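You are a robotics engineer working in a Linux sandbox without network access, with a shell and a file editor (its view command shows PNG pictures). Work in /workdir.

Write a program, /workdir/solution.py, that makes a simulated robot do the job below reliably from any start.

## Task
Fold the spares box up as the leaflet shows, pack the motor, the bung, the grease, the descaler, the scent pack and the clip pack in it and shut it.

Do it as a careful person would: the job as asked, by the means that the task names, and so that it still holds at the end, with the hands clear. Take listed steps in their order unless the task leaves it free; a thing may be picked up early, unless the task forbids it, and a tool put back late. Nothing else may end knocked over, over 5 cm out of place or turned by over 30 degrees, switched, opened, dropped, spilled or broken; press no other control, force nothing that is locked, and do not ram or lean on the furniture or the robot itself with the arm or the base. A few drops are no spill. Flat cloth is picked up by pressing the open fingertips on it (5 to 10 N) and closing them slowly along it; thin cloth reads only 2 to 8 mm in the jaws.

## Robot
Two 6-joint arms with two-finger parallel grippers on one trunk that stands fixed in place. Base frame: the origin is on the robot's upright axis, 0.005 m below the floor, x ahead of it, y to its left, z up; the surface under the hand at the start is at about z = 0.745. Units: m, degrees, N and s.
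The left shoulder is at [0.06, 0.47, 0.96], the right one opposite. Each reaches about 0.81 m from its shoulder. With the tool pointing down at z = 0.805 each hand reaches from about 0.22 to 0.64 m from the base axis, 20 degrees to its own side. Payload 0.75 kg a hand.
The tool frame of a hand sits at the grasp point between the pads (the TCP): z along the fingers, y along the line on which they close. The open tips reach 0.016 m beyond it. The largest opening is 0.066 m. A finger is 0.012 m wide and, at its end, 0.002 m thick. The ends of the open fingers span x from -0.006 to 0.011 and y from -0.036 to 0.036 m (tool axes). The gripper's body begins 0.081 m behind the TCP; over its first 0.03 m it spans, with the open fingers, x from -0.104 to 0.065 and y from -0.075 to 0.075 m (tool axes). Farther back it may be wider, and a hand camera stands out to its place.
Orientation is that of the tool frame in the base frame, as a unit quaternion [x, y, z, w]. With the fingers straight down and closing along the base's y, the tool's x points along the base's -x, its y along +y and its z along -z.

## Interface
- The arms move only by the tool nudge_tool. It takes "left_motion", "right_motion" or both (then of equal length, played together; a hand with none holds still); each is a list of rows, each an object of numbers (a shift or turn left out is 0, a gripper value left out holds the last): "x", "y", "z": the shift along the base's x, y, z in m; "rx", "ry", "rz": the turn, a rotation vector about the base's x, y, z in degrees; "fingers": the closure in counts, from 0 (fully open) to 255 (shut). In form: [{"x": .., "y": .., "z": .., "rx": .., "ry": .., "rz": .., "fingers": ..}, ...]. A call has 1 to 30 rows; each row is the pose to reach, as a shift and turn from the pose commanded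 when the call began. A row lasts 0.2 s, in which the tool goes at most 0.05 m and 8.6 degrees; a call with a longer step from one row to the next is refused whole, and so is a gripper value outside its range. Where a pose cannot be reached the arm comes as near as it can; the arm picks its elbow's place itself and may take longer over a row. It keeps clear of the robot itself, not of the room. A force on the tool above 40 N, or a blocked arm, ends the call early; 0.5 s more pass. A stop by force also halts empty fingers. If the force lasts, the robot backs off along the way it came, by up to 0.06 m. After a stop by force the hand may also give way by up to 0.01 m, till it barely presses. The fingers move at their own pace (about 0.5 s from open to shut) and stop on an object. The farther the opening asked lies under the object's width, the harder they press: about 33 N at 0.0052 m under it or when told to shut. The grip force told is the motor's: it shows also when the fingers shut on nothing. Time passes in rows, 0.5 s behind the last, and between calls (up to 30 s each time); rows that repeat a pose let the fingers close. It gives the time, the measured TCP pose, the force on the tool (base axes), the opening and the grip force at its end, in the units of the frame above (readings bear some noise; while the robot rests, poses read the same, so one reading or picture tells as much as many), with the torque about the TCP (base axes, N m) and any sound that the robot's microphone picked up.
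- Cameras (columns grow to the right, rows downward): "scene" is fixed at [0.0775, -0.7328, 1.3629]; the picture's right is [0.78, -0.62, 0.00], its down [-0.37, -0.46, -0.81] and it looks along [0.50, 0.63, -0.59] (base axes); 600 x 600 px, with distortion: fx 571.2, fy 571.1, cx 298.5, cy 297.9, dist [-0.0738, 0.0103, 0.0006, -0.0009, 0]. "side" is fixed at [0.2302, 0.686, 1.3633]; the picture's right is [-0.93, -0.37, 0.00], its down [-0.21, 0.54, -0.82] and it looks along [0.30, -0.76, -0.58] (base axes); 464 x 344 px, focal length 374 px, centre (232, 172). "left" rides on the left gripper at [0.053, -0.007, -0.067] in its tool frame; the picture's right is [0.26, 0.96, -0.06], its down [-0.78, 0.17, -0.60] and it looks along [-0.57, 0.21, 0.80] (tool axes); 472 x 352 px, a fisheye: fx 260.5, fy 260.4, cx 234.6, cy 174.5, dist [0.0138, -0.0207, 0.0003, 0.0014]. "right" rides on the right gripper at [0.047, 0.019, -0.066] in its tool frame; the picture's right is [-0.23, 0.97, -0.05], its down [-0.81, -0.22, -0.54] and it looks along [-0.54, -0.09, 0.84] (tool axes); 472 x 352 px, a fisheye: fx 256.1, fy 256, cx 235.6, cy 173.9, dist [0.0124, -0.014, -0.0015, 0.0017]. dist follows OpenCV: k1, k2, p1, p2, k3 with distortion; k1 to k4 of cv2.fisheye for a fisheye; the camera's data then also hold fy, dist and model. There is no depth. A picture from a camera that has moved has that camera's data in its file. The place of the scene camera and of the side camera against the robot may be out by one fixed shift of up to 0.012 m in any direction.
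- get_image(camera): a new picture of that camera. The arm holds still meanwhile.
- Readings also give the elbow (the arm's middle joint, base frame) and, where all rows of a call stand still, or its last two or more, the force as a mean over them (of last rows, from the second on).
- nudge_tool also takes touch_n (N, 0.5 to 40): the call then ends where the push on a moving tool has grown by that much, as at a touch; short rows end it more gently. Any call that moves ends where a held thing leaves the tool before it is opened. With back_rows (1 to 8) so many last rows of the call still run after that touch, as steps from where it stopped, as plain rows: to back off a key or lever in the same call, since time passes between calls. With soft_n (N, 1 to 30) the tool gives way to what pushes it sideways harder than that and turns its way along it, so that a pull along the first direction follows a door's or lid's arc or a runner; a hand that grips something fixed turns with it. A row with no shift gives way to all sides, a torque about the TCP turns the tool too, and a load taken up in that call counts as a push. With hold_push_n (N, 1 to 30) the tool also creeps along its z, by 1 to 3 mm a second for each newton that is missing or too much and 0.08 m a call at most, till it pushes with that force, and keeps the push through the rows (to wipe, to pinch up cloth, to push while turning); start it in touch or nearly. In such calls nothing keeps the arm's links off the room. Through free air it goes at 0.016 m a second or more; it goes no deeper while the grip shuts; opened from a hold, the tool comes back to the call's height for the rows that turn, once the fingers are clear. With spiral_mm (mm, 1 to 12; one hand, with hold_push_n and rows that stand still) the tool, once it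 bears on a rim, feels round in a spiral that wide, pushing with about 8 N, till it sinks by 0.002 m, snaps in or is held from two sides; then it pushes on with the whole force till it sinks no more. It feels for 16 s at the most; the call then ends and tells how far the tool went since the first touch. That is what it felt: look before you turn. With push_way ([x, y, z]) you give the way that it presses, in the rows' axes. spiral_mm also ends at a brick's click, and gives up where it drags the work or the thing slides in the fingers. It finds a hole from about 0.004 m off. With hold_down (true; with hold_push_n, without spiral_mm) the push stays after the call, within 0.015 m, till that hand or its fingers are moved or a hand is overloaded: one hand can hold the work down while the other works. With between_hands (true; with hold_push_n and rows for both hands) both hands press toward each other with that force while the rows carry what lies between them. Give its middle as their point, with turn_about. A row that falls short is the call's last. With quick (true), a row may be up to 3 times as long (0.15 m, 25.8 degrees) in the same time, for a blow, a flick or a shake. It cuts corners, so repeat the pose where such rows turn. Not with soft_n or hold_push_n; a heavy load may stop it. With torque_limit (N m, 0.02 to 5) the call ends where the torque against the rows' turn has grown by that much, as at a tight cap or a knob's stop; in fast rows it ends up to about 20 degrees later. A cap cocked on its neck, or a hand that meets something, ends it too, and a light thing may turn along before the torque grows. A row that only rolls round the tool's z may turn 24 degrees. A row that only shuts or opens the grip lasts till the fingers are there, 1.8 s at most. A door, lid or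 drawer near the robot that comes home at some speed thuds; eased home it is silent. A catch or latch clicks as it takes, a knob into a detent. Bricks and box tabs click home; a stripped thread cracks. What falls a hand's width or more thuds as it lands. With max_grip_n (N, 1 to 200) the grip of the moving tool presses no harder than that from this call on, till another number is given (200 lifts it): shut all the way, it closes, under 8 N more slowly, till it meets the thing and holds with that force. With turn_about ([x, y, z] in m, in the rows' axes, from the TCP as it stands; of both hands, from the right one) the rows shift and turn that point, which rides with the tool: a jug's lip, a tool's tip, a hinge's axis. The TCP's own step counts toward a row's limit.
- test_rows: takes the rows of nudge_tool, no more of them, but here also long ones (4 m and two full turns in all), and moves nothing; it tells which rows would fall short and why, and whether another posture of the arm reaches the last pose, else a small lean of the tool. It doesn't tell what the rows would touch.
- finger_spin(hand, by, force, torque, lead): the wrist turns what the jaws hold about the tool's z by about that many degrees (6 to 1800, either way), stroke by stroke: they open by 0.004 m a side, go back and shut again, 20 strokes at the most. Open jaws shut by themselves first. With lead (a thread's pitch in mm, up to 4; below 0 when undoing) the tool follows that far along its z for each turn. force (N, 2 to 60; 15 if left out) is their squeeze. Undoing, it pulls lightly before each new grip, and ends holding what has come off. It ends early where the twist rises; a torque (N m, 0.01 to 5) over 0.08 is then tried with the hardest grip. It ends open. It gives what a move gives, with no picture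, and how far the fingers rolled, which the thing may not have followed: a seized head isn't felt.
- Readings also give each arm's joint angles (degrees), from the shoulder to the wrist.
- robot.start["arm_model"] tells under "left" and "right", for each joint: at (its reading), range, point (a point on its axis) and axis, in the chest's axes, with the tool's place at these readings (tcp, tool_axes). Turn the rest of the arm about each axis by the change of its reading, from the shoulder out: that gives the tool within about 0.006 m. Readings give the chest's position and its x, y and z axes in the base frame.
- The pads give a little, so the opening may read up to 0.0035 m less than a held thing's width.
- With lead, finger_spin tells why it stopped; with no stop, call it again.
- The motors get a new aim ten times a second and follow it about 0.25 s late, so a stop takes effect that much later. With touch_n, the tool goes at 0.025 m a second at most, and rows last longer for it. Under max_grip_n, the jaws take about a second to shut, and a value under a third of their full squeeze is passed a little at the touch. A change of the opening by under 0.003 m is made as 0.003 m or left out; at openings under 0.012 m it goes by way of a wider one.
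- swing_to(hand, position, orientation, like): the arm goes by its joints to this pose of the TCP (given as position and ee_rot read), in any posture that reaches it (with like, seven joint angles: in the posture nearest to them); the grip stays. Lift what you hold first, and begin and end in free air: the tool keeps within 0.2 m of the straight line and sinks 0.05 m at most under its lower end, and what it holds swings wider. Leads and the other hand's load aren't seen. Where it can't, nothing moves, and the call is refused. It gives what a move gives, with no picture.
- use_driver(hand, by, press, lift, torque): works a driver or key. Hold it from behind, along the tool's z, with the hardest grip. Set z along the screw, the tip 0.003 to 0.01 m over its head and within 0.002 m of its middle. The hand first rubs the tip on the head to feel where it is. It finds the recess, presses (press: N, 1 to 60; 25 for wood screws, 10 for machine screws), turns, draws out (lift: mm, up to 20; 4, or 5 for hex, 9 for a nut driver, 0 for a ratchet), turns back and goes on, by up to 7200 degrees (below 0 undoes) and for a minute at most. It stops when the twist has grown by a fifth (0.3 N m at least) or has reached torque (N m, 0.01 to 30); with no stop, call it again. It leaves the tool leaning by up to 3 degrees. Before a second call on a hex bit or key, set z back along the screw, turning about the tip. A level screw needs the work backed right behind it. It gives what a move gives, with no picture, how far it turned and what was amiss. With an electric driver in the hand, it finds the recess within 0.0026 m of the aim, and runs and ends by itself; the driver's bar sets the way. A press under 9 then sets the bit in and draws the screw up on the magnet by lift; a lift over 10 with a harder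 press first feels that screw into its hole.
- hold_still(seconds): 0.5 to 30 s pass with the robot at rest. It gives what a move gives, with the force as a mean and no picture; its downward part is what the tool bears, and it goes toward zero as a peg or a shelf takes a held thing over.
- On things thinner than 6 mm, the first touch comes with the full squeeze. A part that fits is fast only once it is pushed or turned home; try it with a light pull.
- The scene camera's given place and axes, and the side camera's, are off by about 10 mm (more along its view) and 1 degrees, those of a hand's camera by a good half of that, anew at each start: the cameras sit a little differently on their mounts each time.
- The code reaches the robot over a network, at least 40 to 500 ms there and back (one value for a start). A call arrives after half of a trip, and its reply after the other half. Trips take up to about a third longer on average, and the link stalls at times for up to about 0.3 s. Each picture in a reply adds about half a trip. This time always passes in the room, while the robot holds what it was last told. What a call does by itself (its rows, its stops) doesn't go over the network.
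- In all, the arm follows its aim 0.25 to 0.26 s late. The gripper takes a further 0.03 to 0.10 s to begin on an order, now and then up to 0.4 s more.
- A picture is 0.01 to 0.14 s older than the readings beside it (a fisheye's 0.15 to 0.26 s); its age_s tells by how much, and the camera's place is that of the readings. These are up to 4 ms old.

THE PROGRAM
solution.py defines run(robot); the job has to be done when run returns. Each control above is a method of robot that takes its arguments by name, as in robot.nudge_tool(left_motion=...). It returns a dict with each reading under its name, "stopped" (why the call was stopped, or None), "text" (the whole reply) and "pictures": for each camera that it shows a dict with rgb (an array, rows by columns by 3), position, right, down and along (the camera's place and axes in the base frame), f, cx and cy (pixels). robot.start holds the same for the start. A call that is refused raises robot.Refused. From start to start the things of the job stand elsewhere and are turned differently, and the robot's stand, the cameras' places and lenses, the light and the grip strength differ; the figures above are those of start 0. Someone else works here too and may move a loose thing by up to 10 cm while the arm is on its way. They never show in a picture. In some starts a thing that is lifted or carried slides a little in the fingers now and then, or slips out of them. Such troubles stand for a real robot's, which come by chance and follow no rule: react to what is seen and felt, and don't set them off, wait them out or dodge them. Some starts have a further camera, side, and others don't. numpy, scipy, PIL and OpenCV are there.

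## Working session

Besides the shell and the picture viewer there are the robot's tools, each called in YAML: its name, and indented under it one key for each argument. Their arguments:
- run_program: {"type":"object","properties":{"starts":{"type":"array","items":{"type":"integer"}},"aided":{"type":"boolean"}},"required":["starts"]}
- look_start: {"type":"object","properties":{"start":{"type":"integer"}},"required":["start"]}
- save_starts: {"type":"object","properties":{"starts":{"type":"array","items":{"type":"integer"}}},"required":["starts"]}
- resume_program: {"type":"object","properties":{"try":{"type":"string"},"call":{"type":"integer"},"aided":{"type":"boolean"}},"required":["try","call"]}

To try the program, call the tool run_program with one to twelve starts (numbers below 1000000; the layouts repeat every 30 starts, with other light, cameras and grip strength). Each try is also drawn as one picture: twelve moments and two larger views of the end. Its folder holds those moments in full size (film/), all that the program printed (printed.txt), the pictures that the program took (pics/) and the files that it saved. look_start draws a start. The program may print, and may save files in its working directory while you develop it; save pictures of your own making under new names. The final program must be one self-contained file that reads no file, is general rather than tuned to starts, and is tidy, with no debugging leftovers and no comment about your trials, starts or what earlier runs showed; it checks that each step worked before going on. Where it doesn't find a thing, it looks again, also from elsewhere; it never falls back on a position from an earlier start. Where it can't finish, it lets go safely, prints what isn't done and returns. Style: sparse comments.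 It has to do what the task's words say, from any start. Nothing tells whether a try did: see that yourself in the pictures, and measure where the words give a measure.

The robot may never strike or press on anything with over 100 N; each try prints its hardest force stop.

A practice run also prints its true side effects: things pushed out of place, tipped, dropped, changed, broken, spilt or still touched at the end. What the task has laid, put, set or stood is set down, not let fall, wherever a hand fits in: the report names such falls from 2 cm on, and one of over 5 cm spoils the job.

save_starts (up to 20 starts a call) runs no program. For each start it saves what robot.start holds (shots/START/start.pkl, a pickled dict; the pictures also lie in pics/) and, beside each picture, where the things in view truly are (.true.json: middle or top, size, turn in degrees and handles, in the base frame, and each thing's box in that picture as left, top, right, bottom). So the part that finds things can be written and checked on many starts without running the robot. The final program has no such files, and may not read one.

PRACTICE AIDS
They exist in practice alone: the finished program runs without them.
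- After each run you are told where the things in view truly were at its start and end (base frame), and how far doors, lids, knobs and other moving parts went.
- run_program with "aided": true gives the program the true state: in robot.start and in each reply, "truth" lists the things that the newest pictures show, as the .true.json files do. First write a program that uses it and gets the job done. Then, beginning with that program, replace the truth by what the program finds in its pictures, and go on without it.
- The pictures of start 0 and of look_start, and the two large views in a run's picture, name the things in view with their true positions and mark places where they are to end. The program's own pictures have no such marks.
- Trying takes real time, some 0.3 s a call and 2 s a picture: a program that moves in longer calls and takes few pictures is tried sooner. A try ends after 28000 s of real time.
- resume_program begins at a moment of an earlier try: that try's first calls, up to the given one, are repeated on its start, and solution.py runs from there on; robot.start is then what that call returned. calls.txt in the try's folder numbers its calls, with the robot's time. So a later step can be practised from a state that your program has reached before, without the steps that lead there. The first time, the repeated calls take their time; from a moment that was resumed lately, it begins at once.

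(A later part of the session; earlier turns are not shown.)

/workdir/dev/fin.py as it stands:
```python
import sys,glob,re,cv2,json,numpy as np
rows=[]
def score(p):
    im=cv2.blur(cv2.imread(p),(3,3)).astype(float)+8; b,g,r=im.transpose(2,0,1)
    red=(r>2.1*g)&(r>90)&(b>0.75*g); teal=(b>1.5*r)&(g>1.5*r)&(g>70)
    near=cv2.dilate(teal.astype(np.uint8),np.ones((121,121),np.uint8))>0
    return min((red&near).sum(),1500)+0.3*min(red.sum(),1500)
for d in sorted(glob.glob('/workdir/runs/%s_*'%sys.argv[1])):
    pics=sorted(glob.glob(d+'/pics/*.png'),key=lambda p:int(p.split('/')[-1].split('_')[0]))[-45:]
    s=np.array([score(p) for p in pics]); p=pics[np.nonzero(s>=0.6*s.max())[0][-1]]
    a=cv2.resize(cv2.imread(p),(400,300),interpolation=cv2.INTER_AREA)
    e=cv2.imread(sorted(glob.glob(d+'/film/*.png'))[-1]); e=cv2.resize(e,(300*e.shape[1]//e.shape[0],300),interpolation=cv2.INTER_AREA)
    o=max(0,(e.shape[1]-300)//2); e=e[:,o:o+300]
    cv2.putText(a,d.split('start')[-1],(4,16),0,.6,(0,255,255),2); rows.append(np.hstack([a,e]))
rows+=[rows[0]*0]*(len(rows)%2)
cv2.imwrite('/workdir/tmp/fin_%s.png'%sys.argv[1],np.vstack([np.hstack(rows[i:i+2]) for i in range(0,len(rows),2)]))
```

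run_program:
  starts: [151,152,153,154]

```text
start 151: the program ran to its end; ended at 2278 s after 791 calls; force stops 0; side effects: none; picture: runs/099_start151/film.png
truly, at the start (base frame, m): spares box middle [0.377, -0.1, 0.738], turned 35.0 degrees; motor middle [0.465, 0.216, 0.751], turned 7.0 degrees; spares box inside top [0.376, -0.098, 0.739], turned 35.0 degrees; bung middle [0.289, 0.251, 0.747], turned -149.0 degrees; grease middle [0.556, 0.251, 0.747], turned -7.0 degrees; descaler middle [0.307, -0.421, 0.746], turned 95.0 degrees; scent pack middle [0.248, -0.324, 0.749], turned 139.0 degrees; clip pack middle [0.392, -0.506, 0.745], turned 137.0 degrees; spares box back wall middle [0.315, -0.012, 0.738], turned to -0.0 degrees (shut 90.0, open 0.0); spares box right back ear middle [0.412, 0.055, 0.738], turned to 0.0 degrees (shut 90.0, open 0.0); spares box right lid wing middle [0.343, 0.136, 0.738], turned to 0.0 degrees (shut 90.0, open 0.0); spares box lid middle [0.257, 0.072, 0.738], turned to -0.0 degrees (shut 90.0, open 0.0); spares box right side middle [0.473, -0.033, 0.738], turned to -0.0 degrees (shut 90.0, open 0.0); spares box inner wall middle [0.471, -0.235, 0.738], turned to -0.0 degrees (shut 90.0, open 0.0); spares box left back ear middle [0.22, -0.079, 0.738], turned to 0.0 degrees (shut 90.0, open 0.0); spares box wall top middle [0.455, -0.212, 0.738], turned to -0.0 degrees (shut 90.0, open 0.0)
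truly, at the end (base frame, m): spares box middle [0.402, 0.01, 0.738], turned 3.0 degrees; motor middle [0.403, 0.059, 0.754], turned -40.0 degrees; bung middle [0.452, 0.045, 0.75], turned -20.0 degrees; grease middle [0.349, 0.043, 0.75], turned -39.0 degrees; descaler middle [0.402, -0.004, 0.749], turned 90.0 degrees; scent pack middle [0.457, -0.015, 0.752], turned 92.0 degrees; clip pack middle [0.354, -0.015, 0.748], turned 92.0 degrees; spares box back wall middle [0.398, 0.093, 0.763], turned to 87.6 degrees (shut 90.0, open 0.0); spares box left back ear middle [0.335, 0.085, 0.763], turned to 90.6 degrees (shut 90.0, open 0.0); spares box wall top middle [0.405, -0.068, 0.789], turned to 85.3 degrees (shut 90.0, open 0.0); spares box left front ear middle [0.343, -0.071, 0.763], turned to 89.6 degrees (shut 90.0, open 0.0); spares box front wall middle [0.405, -0.071, 0.763], turned to 89.5 degrees (shut 90.0, open 0.0); spares box lid flap middle [0.405, -0.06, 0.77], turned to 88.0 degrees (shut 90.0, open 0.0); spares box inner wall middle [0.405, -0.064, 0.764], turned to 93.8 degrees (shut 90.0, open 0.0); spares box right front ear middle [0.467, -0.065, 0.763], turned to 89.6 degrees (shut 90.0, open 0.0); spares box lid middle [0.401, 0.018, 0.79], turned to 91.6 degrees (shut 90.0, open 0.0)
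truly, parts that move: spares box back wall turns from 90 (shut) to 0 (open) degrees: -0 at the start, -0.1 to 90.6 on the way, 87.6 at the end; spares box right back ear turns from 90 (shut) to 0 (open) degrees: 0 at the start, -18.7 to 164.7 on the way, 90.6 at the end; spares box right lid wing turns from 90 (shut) to 0 (open) degrees: 0 at the start, 0 to 161.6 on the way, 93.1 at the end; spares box lid turns from 90 (shut) to 0 (open) degrees: -0 at the start, -2.1 to 91.6 on the way, 91.6 at the end; spares box right side turns from 90 (shut) to 0 (open) degrees: -0 at the start, -0 to 143.2 on the way, 88.9 at the end; spares box inner wall turns from 90 (shut) to 0 (open) degrees: -0 at the start, -0 to 109.7 on the way, 93.8 at the end; spares box left back ear turns from 90 (shut) to 0 (open) degrees: 0 at the start, -27.9 to 164.3 on the way, 90.6 at the end; spares box wall top turns from 90 (shut) to 0 (open) degrees: -0 at the start, -0 to 97.8 on the way, 85.3 at the end
The box is folded, packed and shut.

start 152: the program ran to its end; ended at 1779 s after 684 calls; force stops 0; side effects: none; picture: runs/099_start152/film.png
truly, at the start (base frame, m): spares box middle [0.472, -0.069, 0.748], turned -2.0 degrees; motor middle [0.503, -0.35, 0.761], turned 38.0 degrees; spares box inside top [0.472, -0.068, 0.75], turned -2.0 degrees; bung middle [0.584, -0.3, 0.758], turned 153.0 degrees; grease middle [0.636, 0.077, 0.758], turned 122.0 degrees; descaler middle [0.612, -0.409, 0.757], turned -150.0 degrees; scent pack middle [0.488, 0.497, 0.76], turned -37.0 degrees; clip pack middle [0.468, 0.369, 0.755], turned 156.0 degrees; spares box left front ear middle [0.352, -0.173, 0.748], turned to -0.0 degrees (shut 90.0, open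 0.0); spares box left side middle [0.355, -0.066, 0.748], turned to 0.0 degrees (shut 90.0, open 0.0); spares box front wall middle [0.469, -0.177, 0.748], turned to -0.0 degrees (shut 90.0, open 0.0); spares box wall top middle [0.468, -0.206, 0.748], turned to -0.0 degrees (shut 90.0, open 0.0); spares box inner wall middle [0.467, -0.234, 0.748], turned to -0.0 degrees (shut 90.0, open 0.0); spares box left back ear middle [0.358, 0.041, 0.748], turned to 0.0 degrees (shut 90.0, open 0.0); spares box left lid wing middle [0.372, 0.146, 0.748], turned to 0.0 degrees (shut 90.0, open 0.0); spares box back wall middle [0.475, 0.038, 0.748], turned to -0.0 degrees (shut 90.0, open 0.0)
truly, at the end (base frame, m): spares box middle [0.405, -0.006, 0.748], turned 2.0 degrees; motor middle [0.405, 0.036, 0.764], turned -126.0 degrees; spares box inside top [0.405, -0.004, 0.75], turned 2.0 degrees; bung middle [0.458, 0.026, 0.761], turned -101.0 degrees; grease middle [0.351, 0.019, 0.761], turned 116.0 degrees; descaler middle [0.411, -0.027, 0.76], turned -88.0 degrees; scent pack middle [0.46, -0.027, 0.763], turned 91.0 degrees; clip pack middle [0.357, -0.034, 0.758], turned 92.0 degrees; spares box wall top middle [0.407, -0.084, 0.8], turned to 81.7 degrees (shut 90.0, open 0.0); spares box left front ear middle [0.345, -0.086, 0.774], turned to 89.6 degrees (shut 90.0, open 0.0); spares box front wall middle [0.407, -0.088, 0.774], turned to 89.5 degrees (shut 90.0, open 0.0); spares box inner wall middle [0.407, -0.081, 0.775], turned to 97.4 degrees (shut 90.0, open 0.0); spares box lid flap middle [0.407, -0.077, 0.773], turned to 87.8 degrees (shut 90.0, open 0.0); spares box left back ear middle [0.339, 0.07, 0.774], turned to 89.7 degrees (shut 90.0, open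 0.0); spares box back wall middle [0.402, 0.076, 0.774], turned to 89.6 degrees (shut 90.0, open 0.0); spares box right front ear middle [0.47, -0.082, 0.774], turned to 89.6 degrees (shut 90.0, open 0.0)
truly, parts that move: spares box left front ear turns from 90 (shut) to 0 (open) degrees: -0 at the start, -24.6 to 152.9 on the way, 89.6 at the end; spares box left side turns from 90 (shut) to 0 (open) degrees: 0 at the start, 0 to 145.2 on the way, 89.5 at the end; spares box front wall turns from 90 (shut) to 0 (open) degrees: -0 at the start, -3 to 90.6 on the way, 89.5 at the end; spares box wall top turns from 90 (shut) to 0 (open) degrees: -0 at the start, -0 to 97.5 on the way, 81.7 at the end; spares box inner wall turns from 90 (shut) to 0 (open) degrees: -0 at the start, -0 to 102 on the way, 97.4 at the end; spares box left back ear turns from 90 (shut) to 0 (open) degrees: 0 at the start, -24.5 to 163.9 on the way, 89.7 at the end; spares box left lid wing turns from 90 (shut) to 0 (open) degrees: 0 at the start, 0 to 160.1 on the way, 91.3 at the end; spares box back wall turns from 90 (shut) to 0 (open) degrees: -0 at the start, -0.1 to 90.5 on the way, 89.6 at the end
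The box is folded, packed and shut.

start 153: the program ran to its end; ended at 1828 s after 682 calls; force stops 0; side effects: none; picture: runs/099_start153/film.png
truly, at the start (base frame, m): spares box middle [0.446, -0.017, 0.746], turned 3.0 degrees; motor middle [0.511, 0.396, 0.76], turned -137.0 degrees; spares box inside top [0.445, -0.016, 0.747], turned 3.0 degrees; bung middle [0.626, 0.237, 0.755], turned -154.0 degrees; grease middle [0.635, -0.257, 0.755], turned 52.0 degrees; descaler middle [0.347, -0.3, 0.756], turned -48.0 degrees; scent pack middle [0.552, -0.412, 0.757], turned -125.0 degrees; clip pack middle [0.731, 0.333, 0.754], turned -74.0 degrees; spares box left lid wing middle [0.326, 0.189, 0.746], turned to 0.0 degrees (shut 90.0, open 0.0); spares box lid middle [0.433, 0.192, 0.746], turned to 0.0 degrees (shut 90.0, open 0.0); spares box left front ear middle [0.335, -0.132, 0.746], turned to -0.0 degrees (shut 90.0, open 0.0); spares box inner wall middle [0.455, -0.182, 0.746], turned to -0.0 degrees (shut 90.0, open 0.0); spares box wall top middle [0.454, -0.153, 0.746], turned to -0.0 degrees (shut 90.0, open 0.0); spares box front wall middle [0.452, -0.124, 0.746], turned to -0.0 degrees (shut 90.0, open 0.0); spares box lid flap middle [0.427, 0.289, 0.746], turned to 0.0 degrees (shut 90.0, open 0.0); spares box left back ear middle [0.322, 0.082, 0.746], turned to 0.0 degrees (shut 90.0, open 0.0)
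truly, at the end (base frame, m): spares box middle [0.408, 0.0, 0.746], turned 2.0 degrees; motor middle [0.41, 0.047, 0.763], turned 127.0 degrees; spares box inside top [0.408, 0.001, 0.747], turned 2.0 degrees; bung middle [0.463, 0.03, 0.758], turned -135.0 degrees; grease middle [0.357, 0.028, 0.758], turned 159.0 degrees; descaler middle [0.41, -0.024, 0.759], turned -92.0 degrees; scent pack middle [0.457, -0.025, 0.76], turned -90.0 degrees; clip pack middle [0.36, -0.026, 0.757], turned -88.0 degrees; spares box wall top middle [0.411, -0.079, 0.797], turned to 84.9 degrees (shut 90.0, open 0.0); spares box left front ear middle [0.348, -0.081, 0.772], turned to 89.6 degrees (shut 90.0, open 0.0); spares box front wall middle [0.411, -0.082, 0.772], turned to 89.5 degrees (shut 90.0, open 0.0); spares box back wall middle [0.405, 0.082, 0.772], turned to 87.5 degrees (shut 90.0, open 0.0); spares box left back ear middle [0.342, 0.076, 0.772], turned to 90.0 degrees (shut 90.0, open 0.0); spares box lid flap middle [0.41, -0.071, 0.779], turned to 88.3 degrees (shut 90.0, open 0.0); spares box inner wall middle [0.411, -0.075, 0.773], turned to 94.3 degrees (shut 90.0, open 0.0); spares box right back ear middle [0.469, 0.08, 0.772], turned to 89.9 degrees (shut 90.0, open 0.0)
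truly, parts that move: spares box left lid wing turns from 90 (shut) to 0 (open) degrees: 0 at the start, 0 to 159.1 on the way, 90.4 at the end; spares box lid turns from 90 (shut) to 0 (open) degrees: 0 at the start, -1.2 to 91.3 on the way, 91.2 at the end; spares box left front ear turns from 90 (shut) to 0 (open) degrees: -0 at the start, -25.9 to 153.7 on the way, 89.6 at the end; spares box inner wall turns from 90 (shut) to 0 (open) degrees: -0 at the start, -0 to 109 on the way, 94.3 at the end; spares box wall top turns from 90 (shut) to 0 (open) degrees: -0 at the start, -0 to 97.7 on the way, 84.9 at the end; spares box front wall turns from 90 (shut) to 0 (open) degrees: -0 at the start, -2.5 to 90.6 on the way, 89.5 at the end; spares box lid flap turns from 90 (shut) to 0 (open) degrees: 0 at the start, 0 to 133.6 on the way, 88.3 at the end; spares box left back ear turns from 90 (shut) to 0 (open) degrees: 0 at the start, -25.7 to 164.4 on the way, 90 at the end
The box is folded, packed and shut.

start 154: the program ran to its end; ended at 2024 s after 720 calls; force stops 0; side effects: none; picture: runs/099_start154/film.png
truly, at the start (base frame, m): spares box middle [0.48, 0.002, 0.743], turned 6.0 degrees; motor middle [0.584, -0.396, 0.756], turned -173.0 degrees; spares box inside top [0.479, 0.003, 0.744], turned 6.0 degrees; bung middle [0.609, 0.478, 0.752], turned -38.0 degrees; grease middle [0.486, 0.399, 0.752], turned -113.0 degrees; descaler middle [0.516, -0.324, 0.753], turned 49.0 degrees; scent pack middle [0.656, 0.149, 0.754], turned -162.0 degrees; clip pack middle [0.598, -0.251, 0.75], turned -141.0 degrees; spares box left front ear middle [0.375, -0.118, 0.743], turned to -0.0 degrees (shut 90.0, open 0.0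); spares box wall top middle [0.494, -0.134, 0.743], turned to -0.0 degrees (shut 90.0, open 0.0); spares box front wall middle [0.491, -0.105, 0.743], turned to -0.0 degrees (shut 90.0, open 0.0); spares box inner wall middle [0.497, -0.162, 0.743], turned to -0.0 degrees (shut 90.0, open 0.0); spares box left side middle [0.363, -0.011, 0.743], turned to 0.0 degrees (shut 90.0, open 0.0); spares box left back ear middle [0.352, 0.095, 0.743], turned to 0.0 degrees (shut 90.0, open 0.0); spares box left lid wing middle [0.351, 0.201, 0.743], turned to 0.0 degrees (shut 90.0, open 0.0); spares box back wall middle [0.468, 0.108, 0.743], turned to -0.0 degrees (shut 90.0, open 0.0)
truly, at the end (base frame, m): spares box middle [0.402, -0.003, 0.743], turned 0.0 degrees; motor middle [0.402, 0.04, 0.759], turned -111.0 degrees; spares box inside top [0.402, -0.001, 0.744], turned 0.0 degrees; bung middle [0.453, 0.027, 0.755], turned -67.0 degrees; grease middle [0.35, 0.027, 0.755], turned -87.0 degrees; descaler middle [0.407, -0.025, 0.756], turned -89.0 degrees; scent pack middle [0.455, -0.025, 0.757], turned -90.0 degrees; clip pack middle [0.353, -0.031, 0.753], turned 89.0 degrees; spares box wall top middle [0.402, -0.082, 0.794], turned to 89.9 degrees (shut 90.0, open 0.0); spares box left front ear middle [0.339, -0.082, 0.769], turned to 89.6 degrees (shut 90.0, open 0.0); spares box front wall middle [0.402, -0.085, 0.769], turned to 89.4 degrees (shut 90.0, open 0.0); spares box left back ear middle [0.338, 0.075, 0.769], turned to 90.2 degrees (shut 90.0, open 0.0); spares box back wall middle [0.402, 0.08, 0.769], turned to 87.5 degrees (shut 90.0, open 0.0); spares box inner wall middle [0.402, -0.078, 0.769], turned to 89.3 degrees (shut 90.0, open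 0.0); spares box lid flap middle [0.402, -0.073, 0.774], turned to 87.8 degrees (shut 90.0, open 0.0); spares box right front ear middle [0.464, -0.082, 0.769], turned to 89.6 degrees (shut 90.0, open 0.0)
truly, parts that move: spares box left front ear turns from 90 (shut) to 0 (open) degrees: -0 at the start, -27.9 to 153.7 on the way, 89.6 at the end; spares box wall top turns from 90 (shut) to 0 (open) degrees: -0 at the start, -0 to 97.6 on the way, 89.9 at the end; spares box front wall turns from 90 (shut) to 0 (open) degrees: -0 at the start, -2.8 to 90.5 on the way, 89.4 at the end; spares box inner wall turns from 90 (shut) to 0 (open) degrees: -0 at the start, -0 to 108.5 on the way, 89.3 at the end; spares box left side turns from 90 (shut) to 0 (open) degrees: 0 at the start, 0 to 146.7 on the way, 89.5 at the end; spares box left back ear turns from 90 (shut) to 0 (open) degrees: 0 at the start, -27.9 to 164.5 on the way, 90.2 at the end; spares box left lid wing turns from 90 (shut) to 0 (open) degrees: 0 at the start, -0.1 to 156 on the way, 89 at the end; spares box back wall turns from 90 (shut) to 0 (open) degrees: -0 at the start, -0.4 to 90.5 on the way, 87.5 at the end
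The box is folded, packed and shut.
```

```bash
cd /workdir && python3 dev/fin.py 099; for s in 151 152 153 154; do echo "== $s"; cat runs/099_start$s/printed.txt | tail -n 15; grep -ciE "left the|slid|thud" runs/099_start$s/calls.txt; done
```

```text
== 151
The box is folded, packed and shut.
0
== 152
The box is folded, packed and shut.
0
== 153
The box is folded, packed and shut.
0
== 154
The box is folded, packed and shut.
0
```

View /workdir/tmp/fin_099.png

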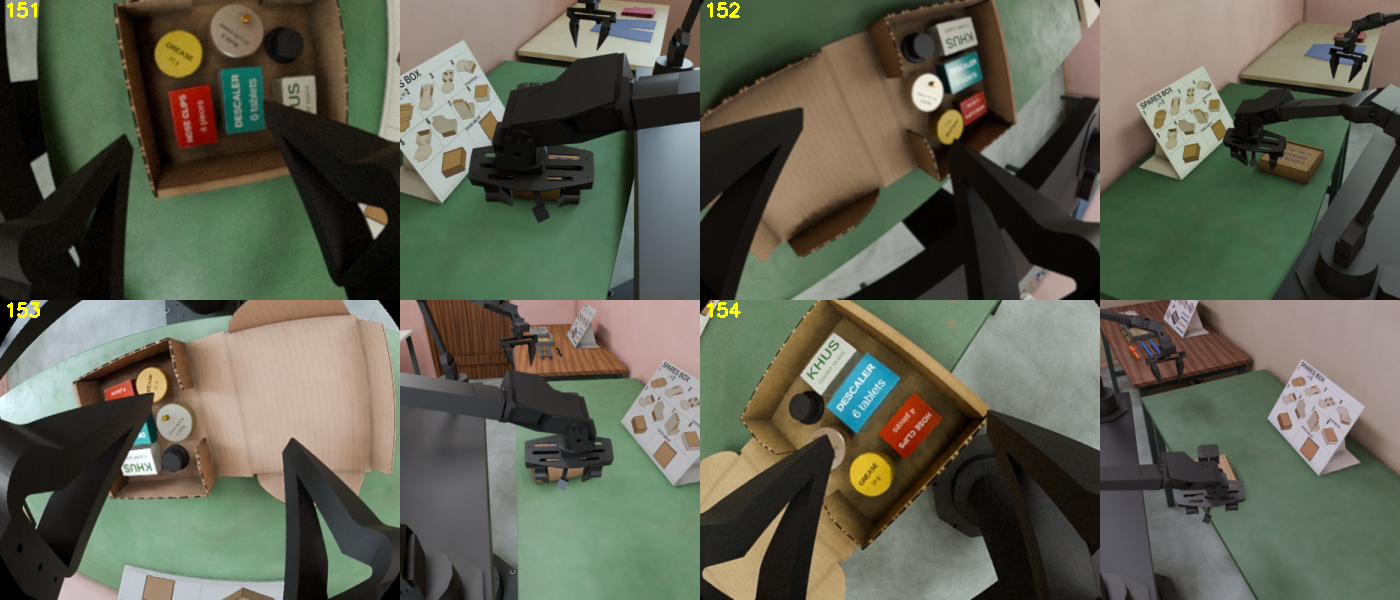

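View /workdir/runs/099_start152/film.png

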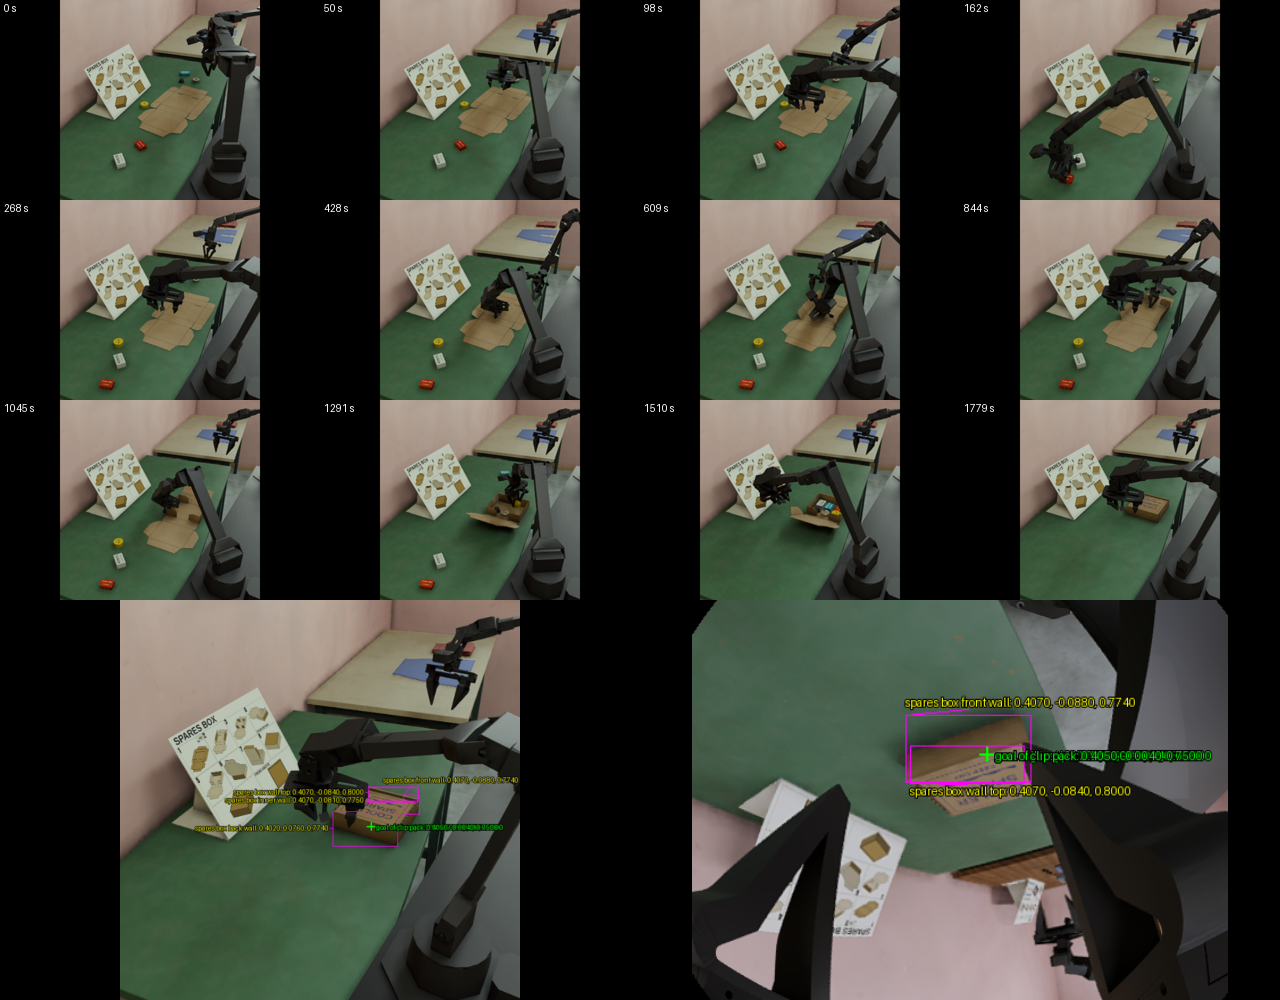

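```bash
cd /workdir && head -n 3 runs/099_start151/calls.txt | cut -c1-300; for d in runs/098_start* runs/099_start*; do echo "== $d"; grep -oiE "(stopped|stop)[^|]{0,90}" $d/calls.txt | sed -E 's/[0-9.]+/N/g' | sort | uniq -c | sort -rn | head -6; done
```

```text
1 0.2 s get_image
2 0.9 s get_image
3 1.5 s get_image
== runs/098_start143
== runs/098_start144
== runs/098_start145
== runs/098_start146
== runs/098_start147
== runs/098_start148
== runs/098_start149
== runs/098_start150
== runs/099_start151
== runs/099_start152
== runs/099_start153
== runs/099_start154
```

```bash
cd /workdir && md5sum solution.py && python3 -m py_compile solution.py && grep -nE "^(import|from) " solution.py; echo ---; grep -nE "print\(" solution.py; echo ---; grep -niE "#.*(start [0-9]|trial|earlier run|debug|todo|tried)" solution.py; echo ---; grep -cE "^\s*#|  # " solution.py
```

```text
c615d6391bf94a6d117eb96cf74cbbe4  solution.py
1:import copy
2:import re
3:from collections import Counter
5:import cv2
6:import numpy as np
7:from scipy import ndimage
8:from scipy.optimize import least_squares, linear_sum_assignment
9:from scipy.spatial.transform import Rotation
---
1248:def footprint(size, rounded):
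1254:    corners = [np.insert(footprint(thing.size, thing.rounded), 2, z, 1) for z in (0.3 * thing.size[2], thing.size[2])]
1276:        rim = footprint(size * scale, rounded) @ rot(EZ, -yaw)[:2, :2] + np.multiply.outer(levels, lean)[:, None]
1951:    rim = footprint(thing.size, thing.rounded)
2805:            print("While %s: %s" % (self.doing, trouble))
2833:        print("The box is folded, packed and shut." if job.work() else "Not done: %s, and what comes after it." % job.doing)
---
---
9
```

```bash
cd /workdir && ls runs/098_start146 runs/099_start151; for d in runs/098_start* runs/099_start*; do echo "== $d"; sed -E 's/^[0-9]+ [0-9.]+ s //' $d/calls.txt | sed -E 's/[0-9.]+/N/g' | cut -c1-140 | sort | uniq -c | sort -rn | tail -n +3; done
```

```text
runs/098_start146:
calls.txt
film
film.png
pics
printed.txt
solution.py

runs/099_start151:
calls.txt
film
film.png
pics
printed.txt
solution.py
== runs/098_start143
== runs/098_start144
== runs/098_start145
== runs/098_start146
      1 hold_still
== runs/098_start147
== runs/098_start148
== runs/098_start149
== runs/098_start150
== runs/099_start151
== runs/099_start152
== runs/099_start153
== runs/099_start154
```

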